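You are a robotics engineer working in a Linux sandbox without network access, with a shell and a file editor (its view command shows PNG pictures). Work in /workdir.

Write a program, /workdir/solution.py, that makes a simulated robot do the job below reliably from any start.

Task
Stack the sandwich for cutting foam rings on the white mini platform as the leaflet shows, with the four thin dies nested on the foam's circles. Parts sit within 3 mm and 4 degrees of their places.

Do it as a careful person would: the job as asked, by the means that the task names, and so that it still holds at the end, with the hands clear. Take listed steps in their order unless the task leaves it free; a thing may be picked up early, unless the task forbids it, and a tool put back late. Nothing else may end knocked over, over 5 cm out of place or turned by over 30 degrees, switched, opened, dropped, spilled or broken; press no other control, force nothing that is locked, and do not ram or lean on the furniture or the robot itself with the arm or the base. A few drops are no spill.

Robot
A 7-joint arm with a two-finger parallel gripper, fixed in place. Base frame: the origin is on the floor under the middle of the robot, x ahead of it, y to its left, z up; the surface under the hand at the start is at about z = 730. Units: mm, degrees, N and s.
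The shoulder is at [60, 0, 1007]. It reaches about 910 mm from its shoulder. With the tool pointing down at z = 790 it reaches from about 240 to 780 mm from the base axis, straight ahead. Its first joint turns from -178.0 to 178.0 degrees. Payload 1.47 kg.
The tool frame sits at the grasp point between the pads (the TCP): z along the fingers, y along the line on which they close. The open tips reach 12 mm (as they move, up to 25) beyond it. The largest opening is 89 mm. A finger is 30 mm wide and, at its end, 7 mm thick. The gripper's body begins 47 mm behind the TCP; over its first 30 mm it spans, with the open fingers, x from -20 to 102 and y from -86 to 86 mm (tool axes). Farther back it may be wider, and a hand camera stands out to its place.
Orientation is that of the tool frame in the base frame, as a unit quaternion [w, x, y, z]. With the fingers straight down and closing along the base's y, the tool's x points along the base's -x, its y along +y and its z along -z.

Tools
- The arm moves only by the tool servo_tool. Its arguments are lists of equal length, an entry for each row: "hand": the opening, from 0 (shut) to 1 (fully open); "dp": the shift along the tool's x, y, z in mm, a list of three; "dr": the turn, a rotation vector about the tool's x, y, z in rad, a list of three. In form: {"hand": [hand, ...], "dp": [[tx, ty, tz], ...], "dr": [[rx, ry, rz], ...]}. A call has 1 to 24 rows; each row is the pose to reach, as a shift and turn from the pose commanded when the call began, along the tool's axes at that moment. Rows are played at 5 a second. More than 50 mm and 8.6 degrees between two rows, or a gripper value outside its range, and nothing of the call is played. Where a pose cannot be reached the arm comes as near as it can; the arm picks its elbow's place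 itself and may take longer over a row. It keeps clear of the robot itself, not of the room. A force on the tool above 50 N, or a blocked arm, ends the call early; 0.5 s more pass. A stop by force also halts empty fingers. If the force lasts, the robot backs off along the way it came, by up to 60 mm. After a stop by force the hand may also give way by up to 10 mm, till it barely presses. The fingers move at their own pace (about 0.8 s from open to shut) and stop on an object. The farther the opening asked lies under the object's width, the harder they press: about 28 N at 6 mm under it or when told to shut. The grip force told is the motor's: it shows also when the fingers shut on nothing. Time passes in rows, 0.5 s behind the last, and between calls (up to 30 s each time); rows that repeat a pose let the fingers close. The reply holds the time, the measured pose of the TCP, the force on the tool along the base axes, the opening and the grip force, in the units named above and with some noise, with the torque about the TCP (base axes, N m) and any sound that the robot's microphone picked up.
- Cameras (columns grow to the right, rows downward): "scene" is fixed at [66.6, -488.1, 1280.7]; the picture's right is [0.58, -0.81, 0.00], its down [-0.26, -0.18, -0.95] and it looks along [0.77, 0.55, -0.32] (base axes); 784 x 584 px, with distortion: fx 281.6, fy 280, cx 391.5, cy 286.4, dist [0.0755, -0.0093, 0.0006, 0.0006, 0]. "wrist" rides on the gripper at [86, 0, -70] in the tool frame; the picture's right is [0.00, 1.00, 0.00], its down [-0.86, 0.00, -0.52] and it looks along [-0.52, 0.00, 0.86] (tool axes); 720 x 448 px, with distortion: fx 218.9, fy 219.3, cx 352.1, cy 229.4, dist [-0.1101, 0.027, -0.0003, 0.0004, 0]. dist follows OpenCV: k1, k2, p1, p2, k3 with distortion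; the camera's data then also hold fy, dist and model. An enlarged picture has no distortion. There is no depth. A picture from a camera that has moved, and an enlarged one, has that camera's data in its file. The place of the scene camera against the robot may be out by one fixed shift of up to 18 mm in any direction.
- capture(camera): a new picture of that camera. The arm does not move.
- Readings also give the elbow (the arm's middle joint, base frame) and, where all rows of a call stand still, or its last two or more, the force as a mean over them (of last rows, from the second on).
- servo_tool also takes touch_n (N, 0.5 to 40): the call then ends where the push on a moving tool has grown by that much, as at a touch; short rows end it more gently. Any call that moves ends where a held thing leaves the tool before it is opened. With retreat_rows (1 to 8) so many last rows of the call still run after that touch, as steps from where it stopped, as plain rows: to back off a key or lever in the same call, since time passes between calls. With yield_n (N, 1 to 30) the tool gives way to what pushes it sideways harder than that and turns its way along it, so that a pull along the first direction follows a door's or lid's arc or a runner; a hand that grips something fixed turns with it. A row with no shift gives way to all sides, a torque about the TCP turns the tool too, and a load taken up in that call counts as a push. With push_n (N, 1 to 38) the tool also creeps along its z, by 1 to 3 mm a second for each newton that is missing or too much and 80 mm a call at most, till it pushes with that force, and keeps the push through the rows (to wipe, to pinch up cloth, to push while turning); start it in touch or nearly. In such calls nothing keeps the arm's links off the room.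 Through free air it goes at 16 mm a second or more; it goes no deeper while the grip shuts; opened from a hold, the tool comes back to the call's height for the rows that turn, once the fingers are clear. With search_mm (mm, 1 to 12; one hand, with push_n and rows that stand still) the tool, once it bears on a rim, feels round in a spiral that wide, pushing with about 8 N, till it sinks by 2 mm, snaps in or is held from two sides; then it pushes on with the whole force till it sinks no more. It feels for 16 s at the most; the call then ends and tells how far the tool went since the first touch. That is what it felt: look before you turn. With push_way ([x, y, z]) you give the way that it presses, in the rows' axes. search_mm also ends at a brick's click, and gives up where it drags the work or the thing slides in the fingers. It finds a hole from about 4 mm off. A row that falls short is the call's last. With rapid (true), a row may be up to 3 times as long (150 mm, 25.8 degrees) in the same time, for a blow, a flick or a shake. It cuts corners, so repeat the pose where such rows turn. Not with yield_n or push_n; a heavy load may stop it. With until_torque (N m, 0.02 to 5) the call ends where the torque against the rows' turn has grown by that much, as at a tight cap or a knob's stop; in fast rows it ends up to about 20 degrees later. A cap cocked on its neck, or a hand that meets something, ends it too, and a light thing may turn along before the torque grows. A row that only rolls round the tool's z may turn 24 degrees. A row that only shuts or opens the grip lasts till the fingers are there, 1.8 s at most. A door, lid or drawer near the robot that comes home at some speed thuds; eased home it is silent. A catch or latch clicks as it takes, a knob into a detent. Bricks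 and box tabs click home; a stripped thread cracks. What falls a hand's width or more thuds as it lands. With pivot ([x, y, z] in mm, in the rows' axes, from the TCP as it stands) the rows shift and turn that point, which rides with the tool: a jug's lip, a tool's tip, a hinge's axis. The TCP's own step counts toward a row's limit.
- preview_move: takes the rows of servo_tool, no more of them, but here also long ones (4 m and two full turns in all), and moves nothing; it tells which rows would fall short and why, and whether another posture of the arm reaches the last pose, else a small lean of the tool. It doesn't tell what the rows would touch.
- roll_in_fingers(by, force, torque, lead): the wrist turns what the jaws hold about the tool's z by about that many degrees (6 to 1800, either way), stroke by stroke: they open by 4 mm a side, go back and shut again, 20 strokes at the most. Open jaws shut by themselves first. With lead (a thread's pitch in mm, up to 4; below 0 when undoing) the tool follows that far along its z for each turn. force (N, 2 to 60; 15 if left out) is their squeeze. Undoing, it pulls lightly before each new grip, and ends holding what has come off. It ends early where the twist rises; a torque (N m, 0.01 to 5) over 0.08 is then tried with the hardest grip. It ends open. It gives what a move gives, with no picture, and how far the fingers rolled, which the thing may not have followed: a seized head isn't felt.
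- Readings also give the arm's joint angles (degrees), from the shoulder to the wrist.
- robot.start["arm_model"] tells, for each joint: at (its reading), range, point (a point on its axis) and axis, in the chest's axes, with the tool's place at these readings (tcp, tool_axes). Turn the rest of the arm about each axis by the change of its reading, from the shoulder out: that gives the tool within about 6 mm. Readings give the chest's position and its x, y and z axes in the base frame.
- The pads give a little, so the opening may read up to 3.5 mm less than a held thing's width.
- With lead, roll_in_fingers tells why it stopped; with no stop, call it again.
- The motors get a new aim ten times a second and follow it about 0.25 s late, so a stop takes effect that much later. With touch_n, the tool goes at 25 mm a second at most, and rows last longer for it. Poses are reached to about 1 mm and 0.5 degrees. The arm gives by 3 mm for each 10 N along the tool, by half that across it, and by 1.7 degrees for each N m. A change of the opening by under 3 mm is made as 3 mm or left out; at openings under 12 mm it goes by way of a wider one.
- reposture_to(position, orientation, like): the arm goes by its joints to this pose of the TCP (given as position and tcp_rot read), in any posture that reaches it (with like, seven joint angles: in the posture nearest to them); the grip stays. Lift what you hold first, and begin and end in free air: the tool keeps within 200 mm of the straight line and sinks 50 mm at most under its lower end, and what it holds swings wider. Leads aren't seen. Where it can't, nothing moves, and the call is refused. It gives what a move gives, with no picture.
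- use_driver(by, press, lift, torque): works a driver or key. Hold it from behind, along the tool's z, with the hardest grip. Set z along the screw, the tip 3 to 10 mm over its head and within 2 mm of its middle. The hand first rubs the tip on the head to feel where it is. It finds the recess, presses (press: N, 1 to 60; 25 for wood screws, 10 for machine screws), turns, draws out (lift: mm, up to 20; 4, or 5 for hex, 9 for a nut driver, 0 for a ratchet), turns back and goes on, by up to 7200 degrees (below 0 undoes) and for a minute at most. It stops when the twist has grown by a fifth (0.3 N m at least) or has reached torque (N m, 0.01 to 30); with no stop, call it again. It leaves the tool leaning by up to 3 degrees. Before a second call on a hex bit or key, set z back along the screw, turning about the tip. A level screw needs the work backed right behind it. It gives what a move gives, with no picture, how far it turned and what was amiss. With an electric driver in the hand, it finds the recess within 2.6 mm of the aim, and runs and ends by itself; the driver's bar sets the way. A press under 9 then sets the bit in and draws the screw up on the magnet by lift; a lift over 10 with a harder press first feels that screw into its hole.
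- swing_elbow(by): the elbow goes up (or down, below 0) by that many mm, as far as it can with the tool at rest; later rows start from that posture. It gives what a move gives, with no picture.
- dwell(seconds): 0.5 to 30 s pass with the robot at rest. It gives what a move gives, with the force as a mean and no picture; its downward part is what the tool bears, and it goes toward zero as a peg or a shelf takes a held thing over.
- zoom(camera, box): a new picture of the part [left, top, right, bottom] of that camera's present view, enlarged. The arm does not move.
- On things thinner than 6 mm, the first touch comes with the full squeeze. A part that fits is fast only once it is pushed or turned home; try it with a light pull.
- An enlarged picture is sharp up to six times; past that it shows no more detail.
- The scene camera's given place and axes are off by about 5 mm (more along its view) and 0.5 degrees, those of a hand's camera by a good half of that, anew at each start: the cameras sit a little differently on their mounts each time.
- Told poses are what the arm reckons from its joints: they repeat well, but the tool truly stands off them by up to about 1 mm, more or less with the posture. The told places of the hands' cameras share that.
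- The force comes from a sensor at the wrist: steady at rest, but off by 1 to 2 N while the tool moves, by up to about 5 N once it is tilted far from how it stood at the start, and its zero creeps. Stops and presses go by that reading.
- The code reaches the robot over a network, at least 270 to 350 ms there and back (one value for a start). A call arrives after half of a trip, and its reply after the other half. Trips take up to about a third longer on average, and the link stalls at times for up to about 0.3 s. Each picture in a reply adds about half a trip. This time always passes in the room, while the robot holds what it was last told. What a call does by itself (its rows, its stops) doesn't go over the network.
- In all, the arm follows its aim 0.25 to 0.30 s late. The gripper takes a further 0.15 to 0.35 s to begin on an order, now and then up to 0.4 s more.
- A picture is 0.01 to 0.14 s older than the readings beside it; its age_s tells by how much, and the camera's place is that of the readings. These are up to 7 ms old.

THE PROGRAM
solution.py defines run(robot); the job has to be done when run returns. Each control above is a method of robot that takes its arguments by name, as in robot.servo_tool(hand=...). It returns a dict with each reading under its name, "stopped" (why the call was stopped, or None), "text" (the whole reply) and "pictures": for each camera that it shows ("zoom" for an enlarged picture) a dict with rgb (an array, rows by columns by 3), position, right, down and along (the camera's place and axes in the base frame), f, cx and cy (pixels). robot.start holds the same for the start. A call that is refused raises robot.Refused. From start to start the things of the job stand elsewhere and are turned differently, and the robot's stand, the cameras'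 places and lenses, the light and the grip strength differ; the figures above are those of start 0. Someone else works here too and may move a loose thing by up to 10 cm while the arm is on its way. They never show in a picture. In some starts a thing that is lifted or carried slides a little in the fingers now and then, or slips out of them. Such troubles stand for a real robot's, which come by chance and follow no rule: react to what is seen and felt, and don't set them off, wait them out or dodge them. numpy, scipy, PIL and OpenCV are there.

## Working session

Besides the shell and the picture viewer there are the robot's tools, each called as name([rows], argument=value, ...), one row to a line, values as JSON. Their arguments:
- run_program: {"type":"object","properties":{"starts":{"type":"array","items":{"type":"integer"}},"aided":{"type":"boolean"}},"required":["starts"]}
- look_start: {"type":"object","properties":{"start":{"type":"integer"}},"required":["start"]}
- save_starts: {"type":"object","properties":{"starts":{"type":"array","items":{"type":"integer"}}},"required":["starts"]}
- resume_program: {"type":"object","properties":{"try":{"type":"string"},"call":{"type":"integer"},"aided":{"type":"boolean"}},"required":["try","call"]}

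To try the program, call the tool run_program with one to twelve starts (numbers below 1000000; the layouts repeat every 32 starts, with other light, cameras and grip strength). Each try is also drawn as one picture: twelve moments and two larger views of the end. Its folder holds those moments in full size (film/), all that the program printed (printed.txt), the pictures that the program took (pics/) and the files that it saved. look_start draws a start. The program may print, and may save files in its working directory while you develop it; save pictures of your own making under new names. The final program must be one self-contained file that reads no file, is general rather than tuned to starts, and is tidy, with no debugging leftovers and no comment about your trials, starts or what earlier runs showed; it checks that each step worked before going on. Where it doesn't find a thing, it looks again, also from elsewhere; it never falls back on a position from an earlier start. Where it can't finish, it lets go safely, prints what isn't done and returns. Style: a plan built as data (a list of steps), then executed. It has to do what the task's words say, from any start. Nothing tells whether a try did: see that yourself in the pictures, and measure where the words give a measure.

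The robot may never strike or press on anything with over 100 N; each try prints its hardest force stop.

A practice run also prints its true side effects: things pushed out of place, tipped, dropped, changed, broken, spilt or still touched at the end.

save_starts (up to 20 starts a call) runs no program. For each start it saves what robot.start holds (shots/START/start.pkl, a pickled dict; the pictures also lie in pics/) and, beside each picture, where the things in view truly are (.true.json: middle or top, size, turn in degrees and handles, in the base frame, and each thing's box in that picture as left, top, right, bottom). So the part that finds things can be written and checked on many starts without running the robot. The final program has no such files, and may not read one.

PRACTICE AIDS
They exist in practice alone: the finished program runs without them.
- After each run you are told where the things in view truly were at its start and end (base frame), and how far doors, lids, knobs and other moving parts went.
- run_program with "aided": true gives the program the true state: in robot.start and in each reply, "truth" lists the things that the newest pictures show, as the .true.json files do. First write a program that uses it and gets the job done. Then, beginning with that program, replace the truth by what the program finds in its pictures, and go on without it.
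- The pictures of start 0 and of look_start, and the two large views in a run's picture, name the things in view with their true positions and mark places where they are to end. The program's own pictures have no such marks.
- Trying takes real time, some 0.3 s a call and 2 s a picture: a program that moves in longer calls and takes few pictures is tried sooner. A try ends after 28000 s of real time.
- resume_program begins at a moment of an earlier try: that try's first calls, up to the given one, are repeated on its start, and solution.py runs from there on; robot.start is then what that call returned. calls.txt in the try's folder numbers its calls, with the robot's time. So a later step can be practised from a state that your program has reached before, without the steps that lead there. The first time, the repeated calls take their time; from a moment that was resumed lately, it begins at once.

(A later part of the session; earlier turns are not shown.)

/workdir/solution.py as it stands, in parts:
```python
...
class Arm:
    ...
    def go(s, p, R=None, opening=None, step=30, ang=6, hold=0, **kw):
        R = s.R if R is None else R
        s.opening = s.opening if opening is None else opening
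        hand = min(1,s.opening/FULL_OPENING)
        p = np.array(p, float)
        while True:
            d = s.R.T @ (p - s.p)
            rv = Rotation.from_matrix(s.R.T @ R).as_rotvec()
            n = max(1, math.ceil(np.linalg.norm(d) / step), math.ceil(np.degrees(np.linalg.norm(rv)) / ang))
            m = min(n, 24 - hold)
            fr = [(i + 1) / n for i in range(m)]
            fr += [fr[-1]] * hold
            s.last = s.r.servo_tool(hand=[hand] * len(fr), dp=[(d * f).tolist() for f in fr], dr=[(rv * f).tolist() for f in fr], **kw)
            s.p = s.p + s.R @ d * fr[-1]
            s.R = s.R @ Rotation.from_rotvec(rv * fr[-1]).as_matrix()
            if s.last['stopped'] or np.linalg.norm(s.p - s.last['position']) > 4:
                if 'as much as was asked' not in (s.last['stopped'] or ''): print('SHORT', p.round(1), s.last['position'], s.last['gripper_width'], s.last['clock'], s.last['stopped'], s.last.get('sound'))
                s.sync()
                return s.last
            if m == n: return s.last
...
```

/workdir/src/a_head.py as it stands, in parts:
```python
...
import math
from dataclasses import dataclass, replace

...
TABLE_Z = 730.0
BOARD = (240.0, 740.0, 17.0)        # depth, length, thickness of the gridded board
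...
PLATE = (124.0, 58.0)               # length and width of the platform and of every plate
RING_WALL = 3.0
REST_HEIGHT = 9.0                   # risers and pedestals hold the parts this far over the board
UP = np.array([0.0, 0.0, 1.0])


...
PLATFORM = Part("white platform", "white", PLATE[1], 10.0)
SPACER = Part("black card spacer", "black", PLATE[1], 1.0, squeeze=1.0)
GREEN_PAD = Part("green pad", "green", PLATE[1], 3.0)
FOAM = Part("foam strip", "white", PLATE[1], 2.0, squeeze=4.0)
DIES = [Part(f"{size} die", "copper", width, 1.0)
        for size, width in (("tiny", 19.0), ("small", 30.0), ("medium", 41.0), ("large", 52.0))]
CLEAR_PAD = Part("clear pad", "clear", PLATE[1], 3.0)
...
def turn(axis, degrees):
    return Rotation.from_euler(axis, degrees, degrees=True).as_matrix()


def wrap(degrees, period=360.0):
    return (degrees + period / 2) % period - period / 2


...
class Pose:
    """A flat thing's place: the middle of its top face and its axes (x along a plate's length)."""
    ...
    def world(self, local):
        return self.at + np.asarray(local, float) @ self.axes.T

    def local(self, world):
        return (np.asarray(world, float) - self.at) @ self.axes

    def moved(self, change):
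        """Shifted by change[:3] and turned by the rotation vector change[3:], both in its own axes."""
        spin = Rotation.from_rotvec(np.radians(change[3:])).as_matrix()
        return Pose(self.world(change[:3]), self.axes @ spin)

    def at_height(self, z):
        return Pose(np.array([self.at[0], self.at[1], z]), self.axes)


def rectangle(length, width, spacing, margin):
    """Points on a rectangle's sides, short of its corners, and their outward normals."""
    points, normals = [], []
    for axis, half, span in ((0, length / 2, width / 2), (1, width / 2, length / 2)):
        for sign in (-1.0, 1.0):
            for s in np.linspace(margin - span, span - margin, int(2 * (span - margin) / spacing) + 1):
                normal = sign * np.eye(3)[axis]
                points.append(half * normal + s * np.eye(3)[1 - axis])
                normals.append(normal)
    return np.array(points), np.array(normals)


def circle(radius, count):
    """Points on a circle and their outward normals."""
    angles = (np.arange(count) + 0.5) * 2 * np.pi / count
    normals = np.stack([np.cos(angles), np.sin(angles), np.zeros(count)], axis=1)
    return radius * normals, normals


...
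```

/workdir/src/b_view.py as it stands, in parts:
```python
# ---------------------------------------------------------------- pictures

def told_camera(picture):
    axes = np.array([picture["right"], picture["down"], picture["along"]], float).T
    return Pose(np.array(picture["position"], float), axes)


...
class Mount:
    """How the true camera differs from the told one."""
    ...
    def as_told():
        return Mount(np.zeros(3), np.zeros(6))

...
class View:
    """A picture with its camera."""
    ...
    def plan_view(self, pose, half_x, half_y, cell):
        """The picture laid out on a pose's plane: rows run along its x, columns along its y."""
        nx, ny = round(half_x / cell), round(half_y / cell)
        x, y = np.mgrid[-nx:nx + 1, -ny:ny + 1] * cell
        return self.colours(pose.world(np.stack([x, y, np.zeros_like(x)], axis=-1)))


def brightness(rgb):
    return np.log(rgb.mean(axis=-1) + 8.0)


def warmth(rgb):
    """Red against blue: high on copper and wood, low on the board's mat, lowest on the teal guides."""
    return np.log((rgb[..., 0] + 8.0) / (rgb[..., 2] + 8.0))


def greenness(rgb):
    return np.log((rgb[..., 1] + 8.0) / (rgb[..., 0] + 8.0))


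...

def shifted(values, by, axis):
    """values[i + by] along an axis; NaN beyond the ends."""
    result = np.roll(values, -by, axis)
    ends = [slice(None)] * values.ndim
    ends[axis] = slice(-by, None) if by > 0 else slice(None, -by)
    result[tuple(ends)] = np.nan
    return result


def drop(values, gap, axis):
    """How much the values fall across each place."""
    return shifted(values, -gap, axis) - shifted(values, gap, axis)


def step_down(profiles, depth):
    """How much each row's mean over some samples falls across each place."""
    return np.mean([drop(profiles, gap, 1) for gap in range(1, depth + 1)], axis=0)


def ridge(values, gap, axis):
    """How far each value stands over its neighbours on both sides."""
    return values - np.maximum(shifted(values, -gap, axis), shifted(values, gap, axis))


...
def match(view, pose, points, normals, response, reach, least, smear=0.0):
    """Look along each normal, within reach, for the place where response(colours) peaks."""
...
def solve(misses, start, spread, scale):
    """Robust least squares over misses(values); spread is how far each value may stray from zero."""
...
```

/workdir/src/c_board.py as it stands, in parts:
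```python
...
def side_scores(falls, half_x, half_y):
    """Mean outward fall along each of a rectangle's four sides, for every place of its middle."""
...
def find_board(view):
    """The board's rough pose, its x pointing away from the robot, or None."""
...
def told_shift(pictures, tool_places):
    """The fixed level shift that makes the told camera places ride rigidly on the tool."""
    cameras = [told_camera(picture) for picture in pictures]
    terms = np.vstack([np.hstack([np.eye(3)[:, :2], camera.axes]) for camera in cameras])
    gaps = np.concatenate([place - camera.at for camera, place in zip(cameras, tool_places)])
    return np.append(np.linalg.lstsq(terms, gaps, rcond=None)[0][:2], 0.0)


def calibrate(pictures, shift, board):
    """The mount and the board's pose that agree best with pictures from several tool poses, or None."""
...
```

```bash
cd /workdir && python - <<'EOF'
s=open('src/a_head.py').read()
s=s.replace('''UP = np.array([0.0, 0.0, 1.0])
''','''GUIDE_HEIGHT = 13.0                 # the corner guides' tops over the platform
UP = np.array([0.0, 0.0, 1.0])

# The robot.
SHOULDER = np.array([60.0, 0.0, 1007.0])
FULL_OPENING = 88.9
FINGER_HALF_WIDTH = 15.2
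GRIP_DEPTH = 7.0                    # the fingertips reach this far under a part's top face
LEANS = (0.0, 10.0, 14.0, 18.0, 22.0, 26.0, 30.0)
TRIES = 4
''')
s=s.replace('''    def at_height(self, z):
        return Pose(np.array([self.at[0], self.at[1], z]), self.axes)
''','''    def shifted(self, offset):
        return Pose(self.at + offset, self.axes)

    def at_height(self, z):
        return self.shifted((z - self.at[2]) * UP)

    def carrying(self, inner):
        """The pose in the base frame of something that has the pose inner in this one's axes."""
        return Pose(self.world(inner.at), self.axes @ inner.axes)

    def inverse(self):
        return Pose(self.local(np.zeros(3)), self.axes.T)
''')
s=s.replace('''def rectangle(''','''def gap(first, second):
    """The level distance between two poses."""
    return float(np.linalg.norm((first.at - second.at)[:2]))


def rectangle(''',1)
s=s.replace("from dataclasses import dataclass, replace","from dataclasses import dataclass")
open('src/a_head.py','w').write(s)

s=open('src/b_view.py').read()
s=s.replace("shifted(values","rolled(values").replace("def shifted(","def rolled(").replace("def drop(values, gap, axis)","def drop(values, span, axis)")
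s=s.replace("rolled(values, -gap, axis)","rolled(values, -span, axis)").replace("rolled(values, gap, axis)","rolled(values, span, axis)").replace("def ridge(values, gap, axis)","def ridge(values, span, axis)")
s=s.replace("drop(profiles, gap, 1) for gap in","drop(profiles, span, 1) for span in")
open('src/b_view.py','w').write(s)
s=open('src/c_board.py').read()
s=s.replace("shifted(","rolled(")
open('src/c_board.py','w').write(s)
EOF
cat > src/d_parts.py <<'EOF'
# ---------------------------------------------------------------- finding the parts

# For each look: the quantity that is higher on the part than around it, and by about how much.
CUES = {"black": (blackness, 0.08), "green": (green_light, 0.15), "white": (whiteness, 0.15),
        "copper": (warmth, 0.2), "clear": (tint, 0.02)}


def plate_scores(view, part, plane, half_x, half_y, cell):
    """How well each of a plate's four sides shows, for every place of its middle on the plane."""
    cue, contrast = CUES[part.look]
    values = cue(cv2.GaussianBlur(view.plan_view(plane, half_x, half_y, cell), (3, 3), 0.7))
    falls = [np.tanh(drop(cv2.blur(values, size), 2, axis) / contrast) for axis, size in ((0, (7, 1)), (1, (1, 7)))]
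    return side_scores(falls, PLATE[0] / 2 / cell, PLATE[1] / 2 / cell)


def ring_scores(view, part, plane, half_x, half_y, cell):
    """How well each quarter of a ring shows, for every place of its middle on the plane."""
    cue, contrast = CUES[part.look]
    values = cv2.GaussianBlur(cue(view.plan_view(plane, half_x, half_y, cell)), (3, 3), 0.7)

    def seen_from(offset):
        move = np.array([[1.0, 0.0, -offset[1] / cell], [0.0, 1.0, -offset[0] / cell]])
        return cv2.warpAffine(values, move, values.shape[::-1], borderValue=np.nan)
    quarters = np.zeros((4,) + values.shape, np.float32)
    for k, (point, normal) in enumerate(zip(*circle((part.width - RING_WALL) / 2, 24))):
        sides = np.maximum(seen_from(point - RING_WALL * normal), seen_from(point + RING_WALL * normal))
        quarters[k // 6] += np.nan_to_num(np.tanh((seen_from(point) - sides) / contrast)) / 6
    return quarters


def has_colour(view, part, pose):
    """Whether the middle of a plate has the part's colour, set against the things around it."""
    if part.look in ("clear", "copper"):
        return True
    inside = view.plan_view(pose, 50.0, 22.0, 4.0)
    around = view.plan_view(pose, 70.0, 50.0, 4.0)[:, [0, 1, 2, -3, -2, -1]]
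    if np.isnan(inside).all() or np.isnan(around).all():
        return False
    lighter = np.nanmedian(brightness(inside)) - np.nanmedian(brightness(around))
    green = np.nanpercentile(greenness(inside), 85) > np.nanmedian(greenness(around)) + 0.03
    return {"black": lighter < -0.3, "green": lighter > -0.2 and green, "white": lighter > -0.2 and not green}[part.look]


def search(view, part, plane, reach, yaws=(0.0,), cell=1.0):
    """Scores and poses of the likeliest places of a part on a plane, within reach along its x and y."""
    scores_of = ring_scores if part.is_ring else plate_scores
    rim = np.array([part.width] * 2 if part.is_ring else PLATE) / 2 + 8.0
    peaks = []
    for yaw in (0.0,) if part.is_ring else yaws:
        turned = plane.moved(np.array([0.0, 0.0, 0.0, 0.0, 0.0, yaw]))
        sides = scores_of(view, part, turned, *(np.abs(turn("z", yaw)[:2, :2]) @ reach + rim), cell)
        score = 0.7 * sides.mean(axis=0) + 0.3 * sides.min(axis=0)
        for _ in range(5):
            place = np.array(np.unravel_index(np.argmax(score), score.shape))
            at = turned.world([*(place - np.array(score.shape) // 2) * cell, 0.0])
            if score.max() > 0.1 and np.all(np.abs(plane.local(at)[:2]) <= np.add(reach, 2.0)):
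                peaks.append((float(score.max()), Pose(at, turned.axes)))
            cv2.circle(score, (int(place[1]), int(place[0])), round(10.0 / cell), -1.0, -1)
    return [peak for peak in best_apart(peaks, 10.0) if has_colour(view, part, peak[1])]


def best_apart(peaks, distance):
    """Scored poses, best first, without those that lie near a better one."""
    kept = []
    for score, pose in sorted(peaks, key=lambda peak: -peak[0]):
        if all(gap(pose, other) > distance for _, other in kept):
            kept.append((score, pose))
    return kept


def outline(part, margin=0.0):
    """Points on a part's top edge, or so far outside it, in its own axes."""
    if part.is_ring:
        return circle(part.width / 2 + margin, 16)[0]
    return rectangle(PLATE[0] + 2 * margin, PLATE[1] + 2 * margin, 20.0, 0.0)[0]


def part_marks(view, part, pose, reach, held):
    """The part's edges as this camera sees them, matched in the picture."""
    if part.is_ring:
        blur = 0.09
        outer, inner = circle(part.width / 2 - blur, 72), circle(part.width / 2 - RING_WALL + blur, 72)
        points, normals = np.vstack([outer[0], inner[0]]), np.vstack([outer[1], -inner[1]])
    else:
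        points, normals = rectangle(*PLATE, 2.5, 6.0)
    if held:
        behind_finger = (np.abs(points[:, 1]) > part.width / 2 - 1.5) & (np.abs(points[:, 0] + 10.0) < 35.0)
        points, normals = points[~behind_finger], normals[~behind_finger]
    if part.look not in ("white", "green"):
        wall_shows = np.sum((pose.local(view.camera.at) - points) * normals, axis=1) > 0
        points = points - np.outer(wall_shows, UP) * part.thickness
    cue, contrast = CUES[part.look]
    depth = 10 if part.look in ("clear", "black") else 3
    return match(view, pose, points, normals, lambda rgb: step_down(cue(rgb), depth),
                 reach, 0.5 * contrast, 0.2 if part.is_ring else 2.0)


def print_marks(view, pose, dies, reach):
    """The foam's cross and its circles for these dies, matched in the picture."""
    arm = np.array([-3.5, -2.5, -1.5, 1.5, 2.5, 3.5])
    shapes = [(np.outer(arm, np.eye(3)[k]), np.tile(np.eye(3)[1 - k], (len(arm), 1))) for k in (0, 1)]
    shapes += [circle(die.width / 2, 72) for die in dies]

    def printed_line(rgb):
        light, warm = brightness(rgb), warmth(rgb)
        plain = (np.abs(drop(light, 7, 1)) < 0.15) & (np.abs(drop(warm, 7, 1)) < 0.1) & (ridge(warm, 7, 1) < 0.15)
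        return np.where(plain, 0.5 * (rolled(light, -5, 1) + rolled(light, 5, 1)) - light, 0.0)
    return match(view, pose, *(np.vstack(half) for half in zip(*shapes)), printed_line, reach, 0.04, 0.2)


def refine(view, marks_of, pose, spread, reaches):
    """The share of the edges that agree, and the pose that fits those matched by marks_of(pose, reach)."""
    spread, change = np.array(spread, float), np.zeros(6)
    pixel = np.linalg.norm(pose.at - view.camera.at) / view.picture["f"]

    def misses(values):
        return marks.misses(view.camera, pose.moved(values))

    for reach in reaches:
        marks = marks_of(pose.moved(change), reach)
        change = solve(misses, change, spread, max(0.6, 0.2 * reach / pixel))
    agreeing = np.abs(misses(change)) < max(1.0, 0.35 / pixel)
    return float(agreeing.sum() / len(marks.found)), pose.moved(change)


def fit_part(view, part, pose, height=0.5, tilt=0.2):
    """Fit a part that lies near this pose; its height and tilt may stray by about so much."""
    spread = (5.0, 5.0, height, tilt, tilt, 0.01 if part.is_ring else 5.0)
    reaches = (1.5, 1.0, 0.6) if part.is_ring else (3.0, 2.0, 1.0)
    return refine(view, lambda at, reach: part_marks(view, part, at, reach, False), pose, spread, reaches)


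def fit_held(view, part, pose):
    """Fit a part in the jaws: it may have slid along them, or tipped, since it had this pose."""
    spread = (3.0, 1.0, 2.0, 1.0, 2.0, 0.01 if part.is_ring else 0.5)
    reaches = (2.0, 1.2, 0.6) if part.is_ring else (3.0, 2.0, 1.0)
    fits = []
    for slide in (0.0, -2.5, 2.5, -5.0, 5.0):
        share, fitted = refine(view, lambda at, reach: part_marks(view, part, at, reach, True),
                               pose.shifted(slide * pose.axes[:, 0]), spread, reaches)
        fits.append((share - 0.01 * np.linalg.norm(fitted.at - pose.at), fitted))
    return max(fits, key=lambda fit: fit[0])


def fit_print(view, pose, dies):
    """Fit the middle of the foam's print, from its cross and its circles for these dies."""
    return refine(view, lambda at, reach: print_marks(view, at, dies, reach), pose,
                  (2.0, 2.0, 0.5, 0.05, 0.05, 0.05), (2.4, 1.0, 0.5))


def has_guides(view, board, pose):
    """Whether teal guides stand at a plate's corners."""
    corners = [[x * (PLATE[0] / 2 + 1.0), y * (PLATE[1] / 2 + 1.0), GUIDE_HEIGHT] for x in (-1, 1) for y in (-1, 1)]
    patches = [warmth(view.plan_view(Pose(pose.world(corner), pose.axes), 9.0, 9.0, 1.0)) for corner in corners]
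    mat = np.nanmedian(warmth(view.plan_view(board, 100.0, 300.0, 10.0)))
    return sum(np.mean(patch < mat - 0.3) > 0.1 for patch in patches) >= 3


EOF
cat > src/e_arm.py <<'EOF'
# ---------------------------------------------------------------- the arm

def pointing_down(yaw, lean=0.0):
    """Tool axes with the fingers down, leaning toward yaw, and the camera on that side."""
    return turn("z", yaw) @ np.diag([1.0, -1.0, -1.0]) @ turn("y", lean)


def tip_corners(opening):
    """The two corners of the fingertips in the tool's axes; the tips draw back as the jaws open."""
    reach = math.sqrt(55.0 ** 2 - (opening / 2 - 9.0) ** 2) - 30.1
    return np.array([[-FINGER_HALF_WIDTH, 0.0, reach], [FINGER_HALF_WIDTH, 0.0, reach]])


def within_reach(tool):
    wrist = tool.local(SHOULDER) + np.array([0.0, 0.0, 247.0])
    return math.hypot(wrist[2], math.hypot(wrist[0], wrist[1]) - 76.0) < 636.0


@dataclass(frozen=True)
class Stance:
    """How the hand stands to something of a given width."""
    yaw: float
    lean: float
    width: float

    @staticmethod
    def reaching(place, yaw, width):
        """The most upright stance in which the arm gets to a place and well above it."""
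        stances = [Stance(yaw, lean, width) for lean in LEANS]
        return next((s for s in stances if within_reach(s.tool(place, place.at[2] + 33.0))), stances[-1])

    def tool(self, place, tip_height):
        """The tool's pose with the jaws on both sides of a place and their lowest corners at a height."""
        axes = pointing_down(self.yaw, self.lean)
        inset = GRIP_DEPTH * math.tan(math.radians(45.0 - self.lean)) if self.lean else FINGER_HALF_WIDTH
        corner = place.at_height(tip_height).at - inset * turn("z", self.yaw)[:, 0]
        return Pose(corner - axes @ tip_corners(self.width)[0], axes)


class Arm:
    """Straight moves, the jaws and the hand camera."""

    def __init__(self, robot):
        self.robot = robot
        self.reading = robot.start
        self.aim = self.pose
        self.opening = FULL_OPENING
        self.lens = robot.start["pictures"]["wrist"]
        self.camera_on_tool = self.pose.inverse().carrying(told_camera(self.lens))

    @property
    def pose(self):
        w, x, y, z = self.reading["tcp_rot"]
        return Pose(np.array(self.reading["position"], float), Rotation.from_quat([x, y, z, w]).as_matrix())

    @property
    def tip_height(self):
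        return float(self.pose.world(tip_corners(self.reading["gripper_width"]))[:, 2].min())

    def grips(self, part):
        width = self.reading["gripper_width"]
        return width > self.opening + 0.4 and abs(width - part.width) < 3.5

    def reposture(self, goal):
        """Go by the joints to a pose, with the elbow up and the wrist unwound."""
        heading = math.degrees(math.atan2(*(goal.at - SHOULDER)[1::-1]))
        x, y, z, w = Rotation.from_matrix(goal.axes).as_quat().tolist()
        self.reading = self.robot.reposture_to(position=goal.at.tolist(), orientation=[w, x, y, z],
                                               like=[heading, 0.0, 0.0, 110.0, 0.0, 65.0, wrap(heading - goal.yaw)])
        self.aim = self.pose

    def move(self, goal, pace=30.0, opening=None, rest=0, **guard):
        """Go straight to a pose, so many mm a row, and rest there some rows; False if stopped short."""
        self.opening = self.opening if opening is None else min(opening, FULL_OPENING)
        while True:
            way = self.aim.inverse().carrying(goal)
            change = np.concatenate([way.at, Rotation.from_matrix(way.axes).as_rotvec(degrees=True)])
            needed = max(1, math.ceil(np.linalg.norm(change[:3]) / pace), math.ceil(np.linalg.norm(change[3:]) / 6.0))
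            count = min(needed, 24 - rest)
            rows = np.outer(np.minimum(np.arange(1, count + rest + 1), count) / needed, change)
            self.reading = self.robot.servo_tool(hand=[self.opening / FULL_OPENING] * len(rows), dp=rows[:, :3].tolist(),
                                                 dr=np.radians(rows[:, 3:]).tolist(), **guard)
            self.aim = self.aim.moved(rows[-1])
            if self.reading["stopped"] or np.linalg.norm(self.aim.at - self.pose.at) > 4.0:
                self.aim = self.pose
                return False
            if count == needed:
                return True

    def raise_to(self, tip_height, pace=15.0, rest=0):
        """Go straight up or down until the fingertips are at a height."""
        level = self.aim.world(tip_corners(self.reading["gripper_width"]))[:, 2].min()
        return self.move(self.aim.shifted((tip_height - level) * UP), pace, rest=rest)

    def feel_down(self, lowest):
        """Sink slowly to a light touch, or till the fingertips are at a height; their height then."""
        self.move(self.aim.shifted((lowest - self.tip_height) * UP), 1.2, touch_n=2.5)
        return self.tip_height

    def set_jaws(self, opening):
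        self.move(self.aim, opening=opening, rest=4)

    def picture(self, points=None):
        """A picture from the hand camera, enlarged around these points if there are any."""
        if points is not None:
            camera = self.pose.carrying(self.camera_on_tool)
            lens = dict(self.lens, position=camera.at, **dict(zip(("right", "down", "along"), camera.axes.T)))
            size = np.array(lens["rgb"].shape[1::-1], float)
            pixels = np.clip(View(lens, Mount.as_told()).pixels(points), 0.0, size)
            half = size / 2 * np.clip(np.max(np.ptp(pixels, axis=0) / size), 1 / 6, 1.0)
            middle = np.clip((pixels.min(axis=0) + pixels.max(axis=0)) / 2, half, size - half)
            if half[0] < 0.45 * size[0]:
                box = np.round([middle - half, middle + half]).astype(int).ravel().tolist()
                return self.robot.zoom(camera="wrist", box=box)["pictures"]["zoom"]
        return self.robot.capture(camera="wrist")["pictures"]["wrist"]


EOF
cat > src/f_job.py <<'EOF'
# ---------------------------------------------------------------- the job

class Trouble(Exception):
    """A step that cannot be finished."""


@dataclass
class Hold:
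    """A part in the jaws."""
    part: Part
    stance: Stance
    origin: Pose                    # where it was taken from
    in_hand: Pose                   # its pose in the tool's axes


class Job:
    def __init__(self, robot):
        self.arm = Arm(robot)
        self.start = robot.start
        self.mount = Mount.as_told()
        self.board = None
        self.platform = None
        self.circles = None         # the middle of the foam's print
        self.foam_felt = None       # the fingertips' height when they touch the foam
        self.likely = {}            # for each part, the places where it may lie
        self.placed = {}            # for each part in the sandwich, its pose
        self.hold = None

    # ---- looking

    def look(self, points=None):
        return View(self.arm.picture(points), self.mount)

    def go(self, goal, **how):
        if not self.arm.move(goal, **how):
            raise Trouble("the arm does not get to " + str(np.round(goal.at).tolist()))

    def over_board(self, x, y, height, yaw=0.0, lean=0.0):
        return Pose(self.board.world([x, y, height]), pointing_down(self.board.yaw + yaw, lean))

    def first_views(self):
        """The pictures of the start, then new ones around the robot."""
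        yield View(self.start["pictures"]["wrist"], self.mount)
        yield View(self.start["pictures"]["scene"], self.mount)
        for heading in (0.0, 50.0, -50.0):
            self.arm.reposture(Pose(turn("z", heading) @ [450.0, 0.0, TABLE_Z + 300.0], pointing_down(heading, 15.0)))
            yield self.look()

    def measure_board(self):
        """Find the board, and from its grid the camera's true place on the hand."""
        stations = [(-48.0, 0.0, 213.0, 0.0, 15.0), (-28.0, 0.0, 103.0, 50.0, 0.0), (-28.0, 0.0, 103.0, -50.0, 0.0),
                    (-28.0, 0.0, 93.0, 0.0, 28.0), (-28.0, 0.0, 73.0, 0.0, 0.0)]
        for view in self.first_views():
            self.board = find_board(view)
            if self.board is None:
                continue
            self.arm.reposture(self.over_board(-148.0, 0.0, 253.0))
            pictures, places = [self.start["pictures"]["wrist"]], [np.array(self.start["position"])]
            for station in stations:
                self.go(self.over_board(*station))
                pictures.append(self.arm.picture())
                places.append(self.arm.pose.at)
                if station is stations[0]:
                    self.board = find_board(View(pictures[-1], self.mount)) or self.board
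            measured = calibrate(pictures[1:], told_shift(pictures, places), self.board)
            if measured:
                self.mount, self.board = measured
                return
            self.arm.raise_to(TABLE_Z + 250.0, 30.0)
        raise Trouble("the board is not to be seen")

    def survey(self):
        """From high up, note where the platform and each part seem to be."""
        self.go(self.over_board(-48.0, 0.0, 213.0, lean=15.0))
        reach = np.array([BOARD[0] / 2, BOARD[1] / 6])
        thirds = [self.board.shifted(y * self.board.axes[:, 1]) for y in (-2 * reach[1], 0.0, 2 * reach[1])]
        views = [self.look(third.world(rectangle(*2 * reach + [0.0, 80.0], 40.0, 0.0)[0])) for third in thirds]
        for part in (PLATFORM, SPACER, GREEN_PAD, FOAM, *DIES, CLEAR_PAD):
            peaks = [peak for view, third in zip(views, thirds)
                     for peak in self.candidates(view, part, third, reach, (-6.0, 0.0, 6.0))]
            self.likely[part] = [pose for _, pose in best_apart(peaks, 15.0)[:2]]

    def candidates(self, view, part, middle, reach, yaws, rests=(REST_HEIGHT,), cell=1.0):
        """Scored poses where a part may lie near a place, at any of these heights over the board."""
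        peaks = []
        for rest in (0.0,) if part is PLATFORM else rests:
            plane = middle.at_height(self.board.at[2] + rest + part.thickness)
            peaks += search(view, part, plane, np.array(reach), yaws, cell)
        if part.look == "white":
            peaks = [peak for peak in peaks if has_guides(view, self.board, peak[1]) == (part is PLATFORM)]
        return best_apart(peaks, 10.0)

    def guesses(self, part):
        """Places worth a close look: those noted, then what shows from other viewpoints."""
        yield from self.likely.pop(part, [])
        for x, lean in ((-40.0, 20.0), (-110.0, 30.0)):
            for y in (0.0, -240.0, 240.0):
                self.clear_height()
                self.arm.move(self.over_board(x, y, 120.0, lean=lean), opening=FULL_OPENING)
                middle = self.board.shifted(y * self.board.axes[:, 1])
                peaks = self.candidates(self.look(), part, middle, (150.0, 160.0), np.arange(-90.0, 90.0, 5.0),
                                        (REST_HEIGHT, 0.0), 1.5)
                yield from (pose for score, pose in peaks[:2] if score > 0.2)

    def stance_for(self, part, place):
        turned = 0.0 if part.is_ring else wrap(place.yaw - self.board.yaw, 180.0)
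        return Stance.reaching(place, self.board.yaw + turned, part.width)

    def clear_height(self):
        """Make sure that the fingertips are above everything on the board."""
        if self.arm.tip_height < self.board.at[2] + 36.0:
            self.arm.raise_to(self.board.at[2] + 42.0)

    def look_over(self, part, place, margin):
        """An enlarged picture of a place, from right above it."""
        self.clear_height()
        stance = self.stance_for(part, place)
        self.arm.move(stance.tool(place, self.board.at[2] + 48.0), opening=part.width + 30.0)
        return self.look(place.world(outline(part, margin)))

    def inspect(self, part, guess):
        """The part's exact pose, seen from close by, or None if it is not near the guess."""
        for _ in range(3):
            view = self.look_over(part, guess, 18.0)
            peaks = self.candidates(view, part, guess, (16.0, 16.0), np.arange(-12.0, 13.0, 3.0), (REST_HEIGHT, 0.0))
            if not peaks or peaks[0][0] < (0.35 if part.look == "clear" else 0.55):
                return None
            share, pose = fit_part(view, part, peaks[0][1])
            if gap(pose, guess) < 8.0:
                return pose if share > (0.25 if part.look == "clear" else 0.5) else None
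            guess = pose
        return None

    def locate(self, part):
        for guess in self.guesses(part):
            pose = self.inspect(part, guess)
            if pose is not None:
                return pose
        raise Trouble(f"the {part.name} is not to be seen")

    def find_platform(self):
        pose = self.locate(PLATFORM)
        self.platform = Pose.level(*pose.at[:2], self.board.at[2] + PLATFORM.thickness,
                                   self.board.yaw + wrap(pose.yaw - self.board.yaw, 180.0))

    # ---- handling

    @property
    def stack_top(self):
        return self.platform.at[2] + sum(part.thickness for part in self.placed if not part.is_ring)

    def seat(self, part):
        """Where a part's top face is to end up."""
        lift = DIES[0].thickness if part is CLEAR_PAD else 0.0
        return (self.circles if part.is_ring else self.platform).at_height(self.stack_top + lift + part.thickness)

    def pick(self, part, place):
        """Take a part by its edges and lift it; False if it is not in the jaws after that."""
        arm, stance, top = self.arm, self.stance_for(part, place), place.at[2]
        self.likely[part] = [place]
        if not arm.move(stance.tool(place, top + 8.0), 15.0, opening=part.width + 13.0):
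            return False
        floor = arm.feel_down(self.board.at[2] - 5.0)
        if floor > self.board.at[2] + 3.0:
            return False
        depth = min(GRIP_DEPTH, top - self.board.at[2] - 0.3)
        arm.move(stance.tool(place, floor + top - self.board.at[2] - depth), rest=1)
        arm.set_jaws(part.width - part.squeeze)
        if arm.grips(part):
            tool = arm.pose
            centred = place.at - tool.local(place.at)[1] * tool.axes[:, 1]
            self.hold = Hold(part, stance, place, tool.inverse().carrying(Pose.level(*centred, stance.yaw)))
            arm.raise_to(self.board.at[2] + 40.0, 10.0)
        return self.still_held(part)

    def still_held(self, part):
        """Whether the part is in the jaws; if not, they open."""
        if not self.arm.grips(part):
            self.hold = None
            self.arm.set_jaws(part.width + 13.0)
        return self.hold is not None

    def see_held(self, view):
        """The held part's pose now, from the picture if it shows well enough."""
        tool = self.arm.pose
        share, pose = fit_held(view, self.hold.part, tool.carrying(self.hold.in_hand))
        if share > 0.45:
            self.hold.in_hand = tool.inverse().carrying(pose)
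        return tool.carrying(self.hold.in_hand)

    def look_at_held(self):
        return self.look(self.arm.pose.carrying(self.hold.in_hand).world(outline(self.hold.part, 10.0)))

    def carry(self, part, tip_height):
        """Bring the held part over its seat and lower the fingertips to a height; False if it got lost."""
        seat = self.seat(part)
        held = self.see_held(self.look_at_held())
        stance = Stance(self.board.yaw if part.is_ring else seat.yaw, self.hold.stance.lean, part.width)
        tool = stance.tool(seat, self.arm.tip_height)
        self.arm.move(tool.shifted((seat.at - tool.carrying(self.hold.in_hand).at) * [1.0, 1.0, 0.0]))
        return self.still_held(part) and self.arm.raise_to(tip_height, 8.0) and self.still_held(part)

    def release(self):
        self.arm.set_jaws(self.hold.part.width + 10.0)
        self.hold = None
        self.clear_height()

    def lay_plate(self, part):
        """Set the held plate down between the guides."""
        arm, seat = self.arm, self.seat(part)
        if not self.carry(part, self.platform.at[2] + GUIDE_HEIGHT + 2.0):
            return False
        for _ in range(4):
            held = arm.pose.carrying(self.hold.in_hand) if part.look == "clear" else self.see_held(self.look_at_held())
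            if gap(held, seat) < 0.7:
                break
            arm.move(arm.aim.shifted(0.8 * (seat.at - held.at) * [1.0, 1.0, 0.0]), rest=1)
            if not self.still_held(part):
                return False
        arm.feel_down(self.stack_top - 1.0)
        self.release()
        return True

    def plate_sits(self, part):
        seat = self.seat(part)
        view = self.look_over(part, seat, 14.0)
        if part.look == "clear":
            return self.cover_sits(view)
        share, pose = fit_part(view, part, seat, 2.0, 2.0)
        if part is FOAM:
            share, self.circles = fit_print(self.look(seat.world(outline(DIES[-1], 6.0))), seat, DIES)
        return (share > 0.5 and has_colour(view, part, seat) and gap(pose, seat) < 2.8
                and abs(wrap(pose.yaw - seat.yaw)) < 3.0 and pose.tilt < 2.0 and pose.at[2] < seat.at[2] + 3.5)

    def cover_sits(self, view):
        """The clear pad hardly shows on the foam, so the shut fingers feel its height."""
        seat = self.seat(CLEAR_PAD)
        self.go(Stance(seat.yaw, 0.0, 20.0).tool(seat, seat.at[2] + 12.0), opening=20.0, pace=10.0)
        height = self.arm.feel_down(seat.at[2] - 2.5) - self.foam_felt
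        self.clear_height()
        return abs(height - DIES[0].thickness - CLEAR_PAD.thickness) < 1.5

    def nest_die(self, part):
        """Line the held die up with its circle, just over the foam, and let it go."""
        arm = self.arm
        if not self.carry(part, self.stack_top + 6.0):
            return False
        self.foam_felt = arm.feel_down(self.stack_top - 3.0)
        arm.raise_to(self.foam_felt + 1.5, rest=1)
        inner = [pose for die, pose in self.placed.items() if die.is_ring][-1:]
        lean_to = 0.5 * (inner[0].at - self.circles.at) if inner else np.zeros(3)
        for attempt in range(8):
            if not self.still_held(part):
                return False
            view = self.look(np.vstack([self.circles.world(outline(DIES[-1], 4.0)),
                                        arm.pose.carrying(self.hold.in_hand).world(outline(part, 6.0))]))
            share, circles = fit_print(view, self.circles, DIES[DIES.index(part):])
            error = ((circles if share > 0.3 else self.circles).at + lean_to - self.see_held(view).at) * [1.0, 1.0, 0.0]
            if np.linalg.norm(error) < 0.4 + 0.08 * attempt:
                break
            arm.move(arm.aim.shifted(0.8 * error), rest=1)
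        self.release()
        return True

    def die_sits(self, part):
        seat = self.seat(part)
        view = self.look_over(DIES[-1], seat, 6.0)
        share, circles = fit_print(view, self.circles, DIES[DIES.index(part) + 1:])
        share, pose = fit_part(view, part, seat.shifted(circles.at - self.circles.at))
        return share > 0.6 and gap(pose, circles) < 2.0, pose.shifted(self.circles.at - circles.at)

    def add(self, part):
        """Put a part on the sandwich and see that it sits."""
        for _ in range(TRIES):
            if not self.pick(part, self.locate(part)):
                continue
            if part.is_ring:
                if self.nest_die(part):
                    sits, pose = self.die_sits(part)
                    if sits:
                        self.placed[part] = pose
                        return
            elif self.lay_plate(part) and self.plate_sits(part):
                self.placed[part] = self.seat(part)
                return
        raise Trouble(f"the {part.name} does not sit in its place")

    def withdraw(self):
        """Put back what is held, and take the hand away."""
        if self.board is None:
            return
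        self.clear_height()
        if self.hold is not None:
            self.arm.move(self.hold.stance.tool(self.hold.origin, self.arm.tip_height))
            self.arm.feel_down(self.hold.origin.at[2] - GRIP_DEPTH)
            self.release()
        self.arm.move(self.over_board(-100.0, 0.0, 200.0), opening=FULL_OPENING)


PLAN = [
    ("measure the board", Job.measure_board),
    ("survey the parts", Job.survey),
    ("find the white platform", Job.find_platform),
    ("lay the black card spacer", Job.add, SPACER),
    ("lay the green pad", Job.add, GREEN_PAD),
    ("lay the foam strip", Job.add, FOAM),
    ("nest the tiny die", Job.add, DIES[0]),
    ("nest the small die", Job.add, DIES[1]),
    ("nest the medium die", Job.add, DIES[2]),
    ("nest the large die", Job.add, DIES[3]),
    ("lay the clear pad", Job.add, CLEAR_PAD),
]


def run(robot):
    job = Job(robot)
    for done, (_, action, *arguments) in enumerate(PLAN):
        try:
            action(job, *arguments)
        except (Trouble, robot.Refused) as trouble:
            print(f"Stopped: {trouble}. Not done: {', '.join(step[0] for step in PLAN[done:])}.")
            break
    else:
        print("The sandwich is stacked.")
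    job.withdraw()
EOF
cat > devtail.py <<'EOF'


# ======== development logging (not part of the final program)
import pickle as _pk, functools as _ft, time as _tm
_OUT = open('out.txt', 'w'); _LOG = []; _TR = {}; _S = dict(depth=0, job=None)
np.set_printoptions(precision=1, suppress=True, linewidth=200)
def _fmt(x):
    if isinstance(x, Pose):
        j = _S['job']
        if j is not None and j.platform is not None:
            l = j.platform.local(x.at); return f"<{l[0]:.1f} {l[1]:.1f} z{x.at[2]:.1f} y{wrap(x.yaw-j.platform.yaw,180):.1f} t{x.tilt:.1f}>"
        return f"<{x.at[0]:.1f} {x.at[1]:.1f} z{x.at[2]:.1f} y{x.yaw:.1f} t{x.tilt:.1f}>"
    if isinstance(x, Part): return x.name.split()[0]
    if isinstance(x, View): return f"#{x.picture.get('n')}"
    if isinstance(x, (float, np.floating)): return f"{x:.2f}"
    if isinstance(x, (list, tuple)): return '[' + ' '.join(map(_fmt, x[:3])) + ']'
    if isinstance(x, (Job, Arm, np.ndarray)): return ''
    return str(x)
def _say(*a): print('  ' * _S['depth'] + ' '.join(a), file=_OUT, flush=True)
def _truth(part):
    t = _TR.get({'foam': 'marked'}.get(part.name.split()[0], part.name.split()[0]))
    if not t: return ''
    return ' TRUE' + _fmt(Pose.level(*t['centre'][:2], sum(t['foot_top_z']) / 2 + part.thickness / 2, t['yaw'] + 90)) + f"t{t['tilt']}"
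def _wrap(f, head=False):
    @_ft.wraps(f)
    def g(*a, **k):
        if head: _say('>', f.__name__, *map(_fmt, a)); _S['depth'] += 1
        try: r = f(*a, **k)
        finally:
            if head: _S['depth'] -= 1
        parts = [x for x in a if isinstance(x, Part)]
        extra = _truth(parts[0]) if parts and f.__name__.startswith('fit') else ''
        if f.__name__ == 'set_jaws': extra = f" w={a[0].reading['gripper_width']} f={a[0].reading['finger_force']} tip={a[0].tip_height:.1f} t={a[0].reading['clock']}"
        if not head or r is not None: _say(f.__name__, *([] if head else map(_fmt, a[:3])), '->', _fmt(r) + extra)
        return r
    return g
for _n in ('fit_part', 'fit_held', 'fit_print'): globals()[_n] = _wrap(globals()[_n])
for _n in _HEADS if '_HEADS' in globals() else [n for n in vars(Job) if n in ('add', 'inspect', 'pick', 'lay_plate', 'nest_die', 'plate_sits', 'die_sits', 'cover_sits', 'square', 'fetch', 'rescue', 'check', 'slide_to_edge', 'seat_die', 'settle')]: setattr(Job, _n, _wrap(getattr(Job, _n), True))
Job.candidates = _wrap(Job.candidates)
Arm.feel_down = _wrap(Arm.feel_down); Arm.set_jaws = _wrap(Arm.set_jaws)
PLAN = [(s[0], getattr(Job, s[1].__name__), *s[2:]) for s in PLAN]
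class _Robot:
    def __init__(s, r):
        s._r = r; s.start = r.start; s.Refused = r.Refused; s.n = 0; s.last = r.start
        for t in r.start.get('truth', []): _TR[t['name'].split()[0]] = t
    def __getattr__(s, name):
        def call(**k):
            r = getattr(s._r, name)(**k); s.n += 1
            for t in r.get('truth', []) or []: _TR[t['name'].split()[0]] = t
            if 'position' in r: s.last = r
            if name in ('zoom', 'capture'):
                p = list(r['pictures'].values())[0]; p['n'] = s.n
                _LOG.append(dict(tag=s.n, pic=p, position=s.last['position'], tcp_rot=s.last['tcp_rot'], width=s.last['gripper_width'], truth=dict(_TR)))
            if r.get('stopped') and 'as much as was asked' not in r['stopped']: _say(f"!! call {s.n}", name, r['stopped'], str(r.get('position')))
            if r.get('sound'): _say(f"!! call {s.n} sound", str(r['sound']))
            return r
        return call
_move = Arm.move
def _mv(self, goal, *a, **k):
    r = _move(self, goal, *a, **k)
    if not r and not self.reading['stopped']: _say('!! SHORT', _fmt(goal), _fmt(self.pose), str(self.reading['joint angles']))
    return r
Arm.move = _mv
_init = Job.__init__
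def _ji(self, robot): _init(self, robot); _S['job'] = self
Job.__init__ = _ji
_run = run
def run(robot):
    try: _run(_Robot(robot))
    finally:
        j = _S['job']
        P = lambda p: None if p is None else (p.at, p.axes)
        for e in _LOG: e['pic'] = {k: v for k, v in e['pic'].items() if k != 'rgb'}
        _pk.dump(dict(log=_LOG, mount=(j.mount.shift, j.mount.change), board=P(j.board), platform=P(j.platform), circles=P(j.circles)), open('log2.pkl', 'wb'))
        _say('clock', str(j.arm.reading['clock']))
EOF
cat > mk.sh <<'EOF'
#!/bin/bash
cd /workdir
if [ "$1" = final ]; then cat src/*.py > solution.py; else cat src/*.py $2 devtail.py > solution.py; fi
python -c "import solution" && rm -f out.txt
EOF
chmod +x mk.sh; ./mk.sh
```

```text
(no output)
```

run_program(starts=[14], aided=true)

```text
start 14: the program ran to its end; ended at 390 s after 228 calls; force stops 0; side effects: none; picture: runs/013_start14/film.png
truly, at the start (base frame, mm): black card spacer middle [592.0, -270.0, 756.0], turned -90.0 degrees; green mini pad middle [592.0, 80.0, 757.0], turned -90.0 degrees; marked foam strip middle [592.0, -370.0, 757.0], turned -90.0 degrees; tiny copper circle die middle [630.0, -460.0, 757.0], turned -90.0 degrees; small copper circle die middle [555.0, 170.0, 757.0], turned -90.0 degrees; medium copper circle die middle [555.0, -460.0, 757.0], turned -90.0 degrees; large copper circle die middle [630.0, 170.0, 757.0], turned -90.0 degrees; clear mini pad middle [592.0, -20.0, 757.0], turned -90.0 degrees; white mini platform middle [592.0, -145.0, 752.0], turned -90.0 degrees; thin die board middle [620.0, -145.0, 750.0], turned -90.0 degrees; die sandwich leaflet middle [878.0, -184.0, 863.0], turned -90.0 degrees
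truly, at the end (base frame, mm): green mini pad middle [592.0, -145.0, 759.0], turned -90.0 degrees; marked foam strip middle [592.0, -145.0, 762.0], turned -90.0 degrees; tiny copper circle die middle [592.0, -145.0, 763.0], turned -90.0 degrees; small copper circle die middle [592.0, -145.0, 763.0], turned -93.0 degrees; medium copper circle die middle [592.0, -146.0, 763.0], turned -90.0 degrees; large copper circle die middle [592.0, -145.0, 763.0], turned -90.0 degrees; clear mini pad middle [616.0, -145.0, 769.0], turned -90.0 degrees; white mini platform middle [592.0, -145.0, 752.0], turned -90.0 degrees; thin die board middle [620.0, -145.0, 750.0], turned -90.0 degrees; die sandwich leaflet middle [878.0, -184.0, 863.0], turned -90.0 degrees
Stopped: the clear pad is not to be seen. Not done: lay the clear pad.
```

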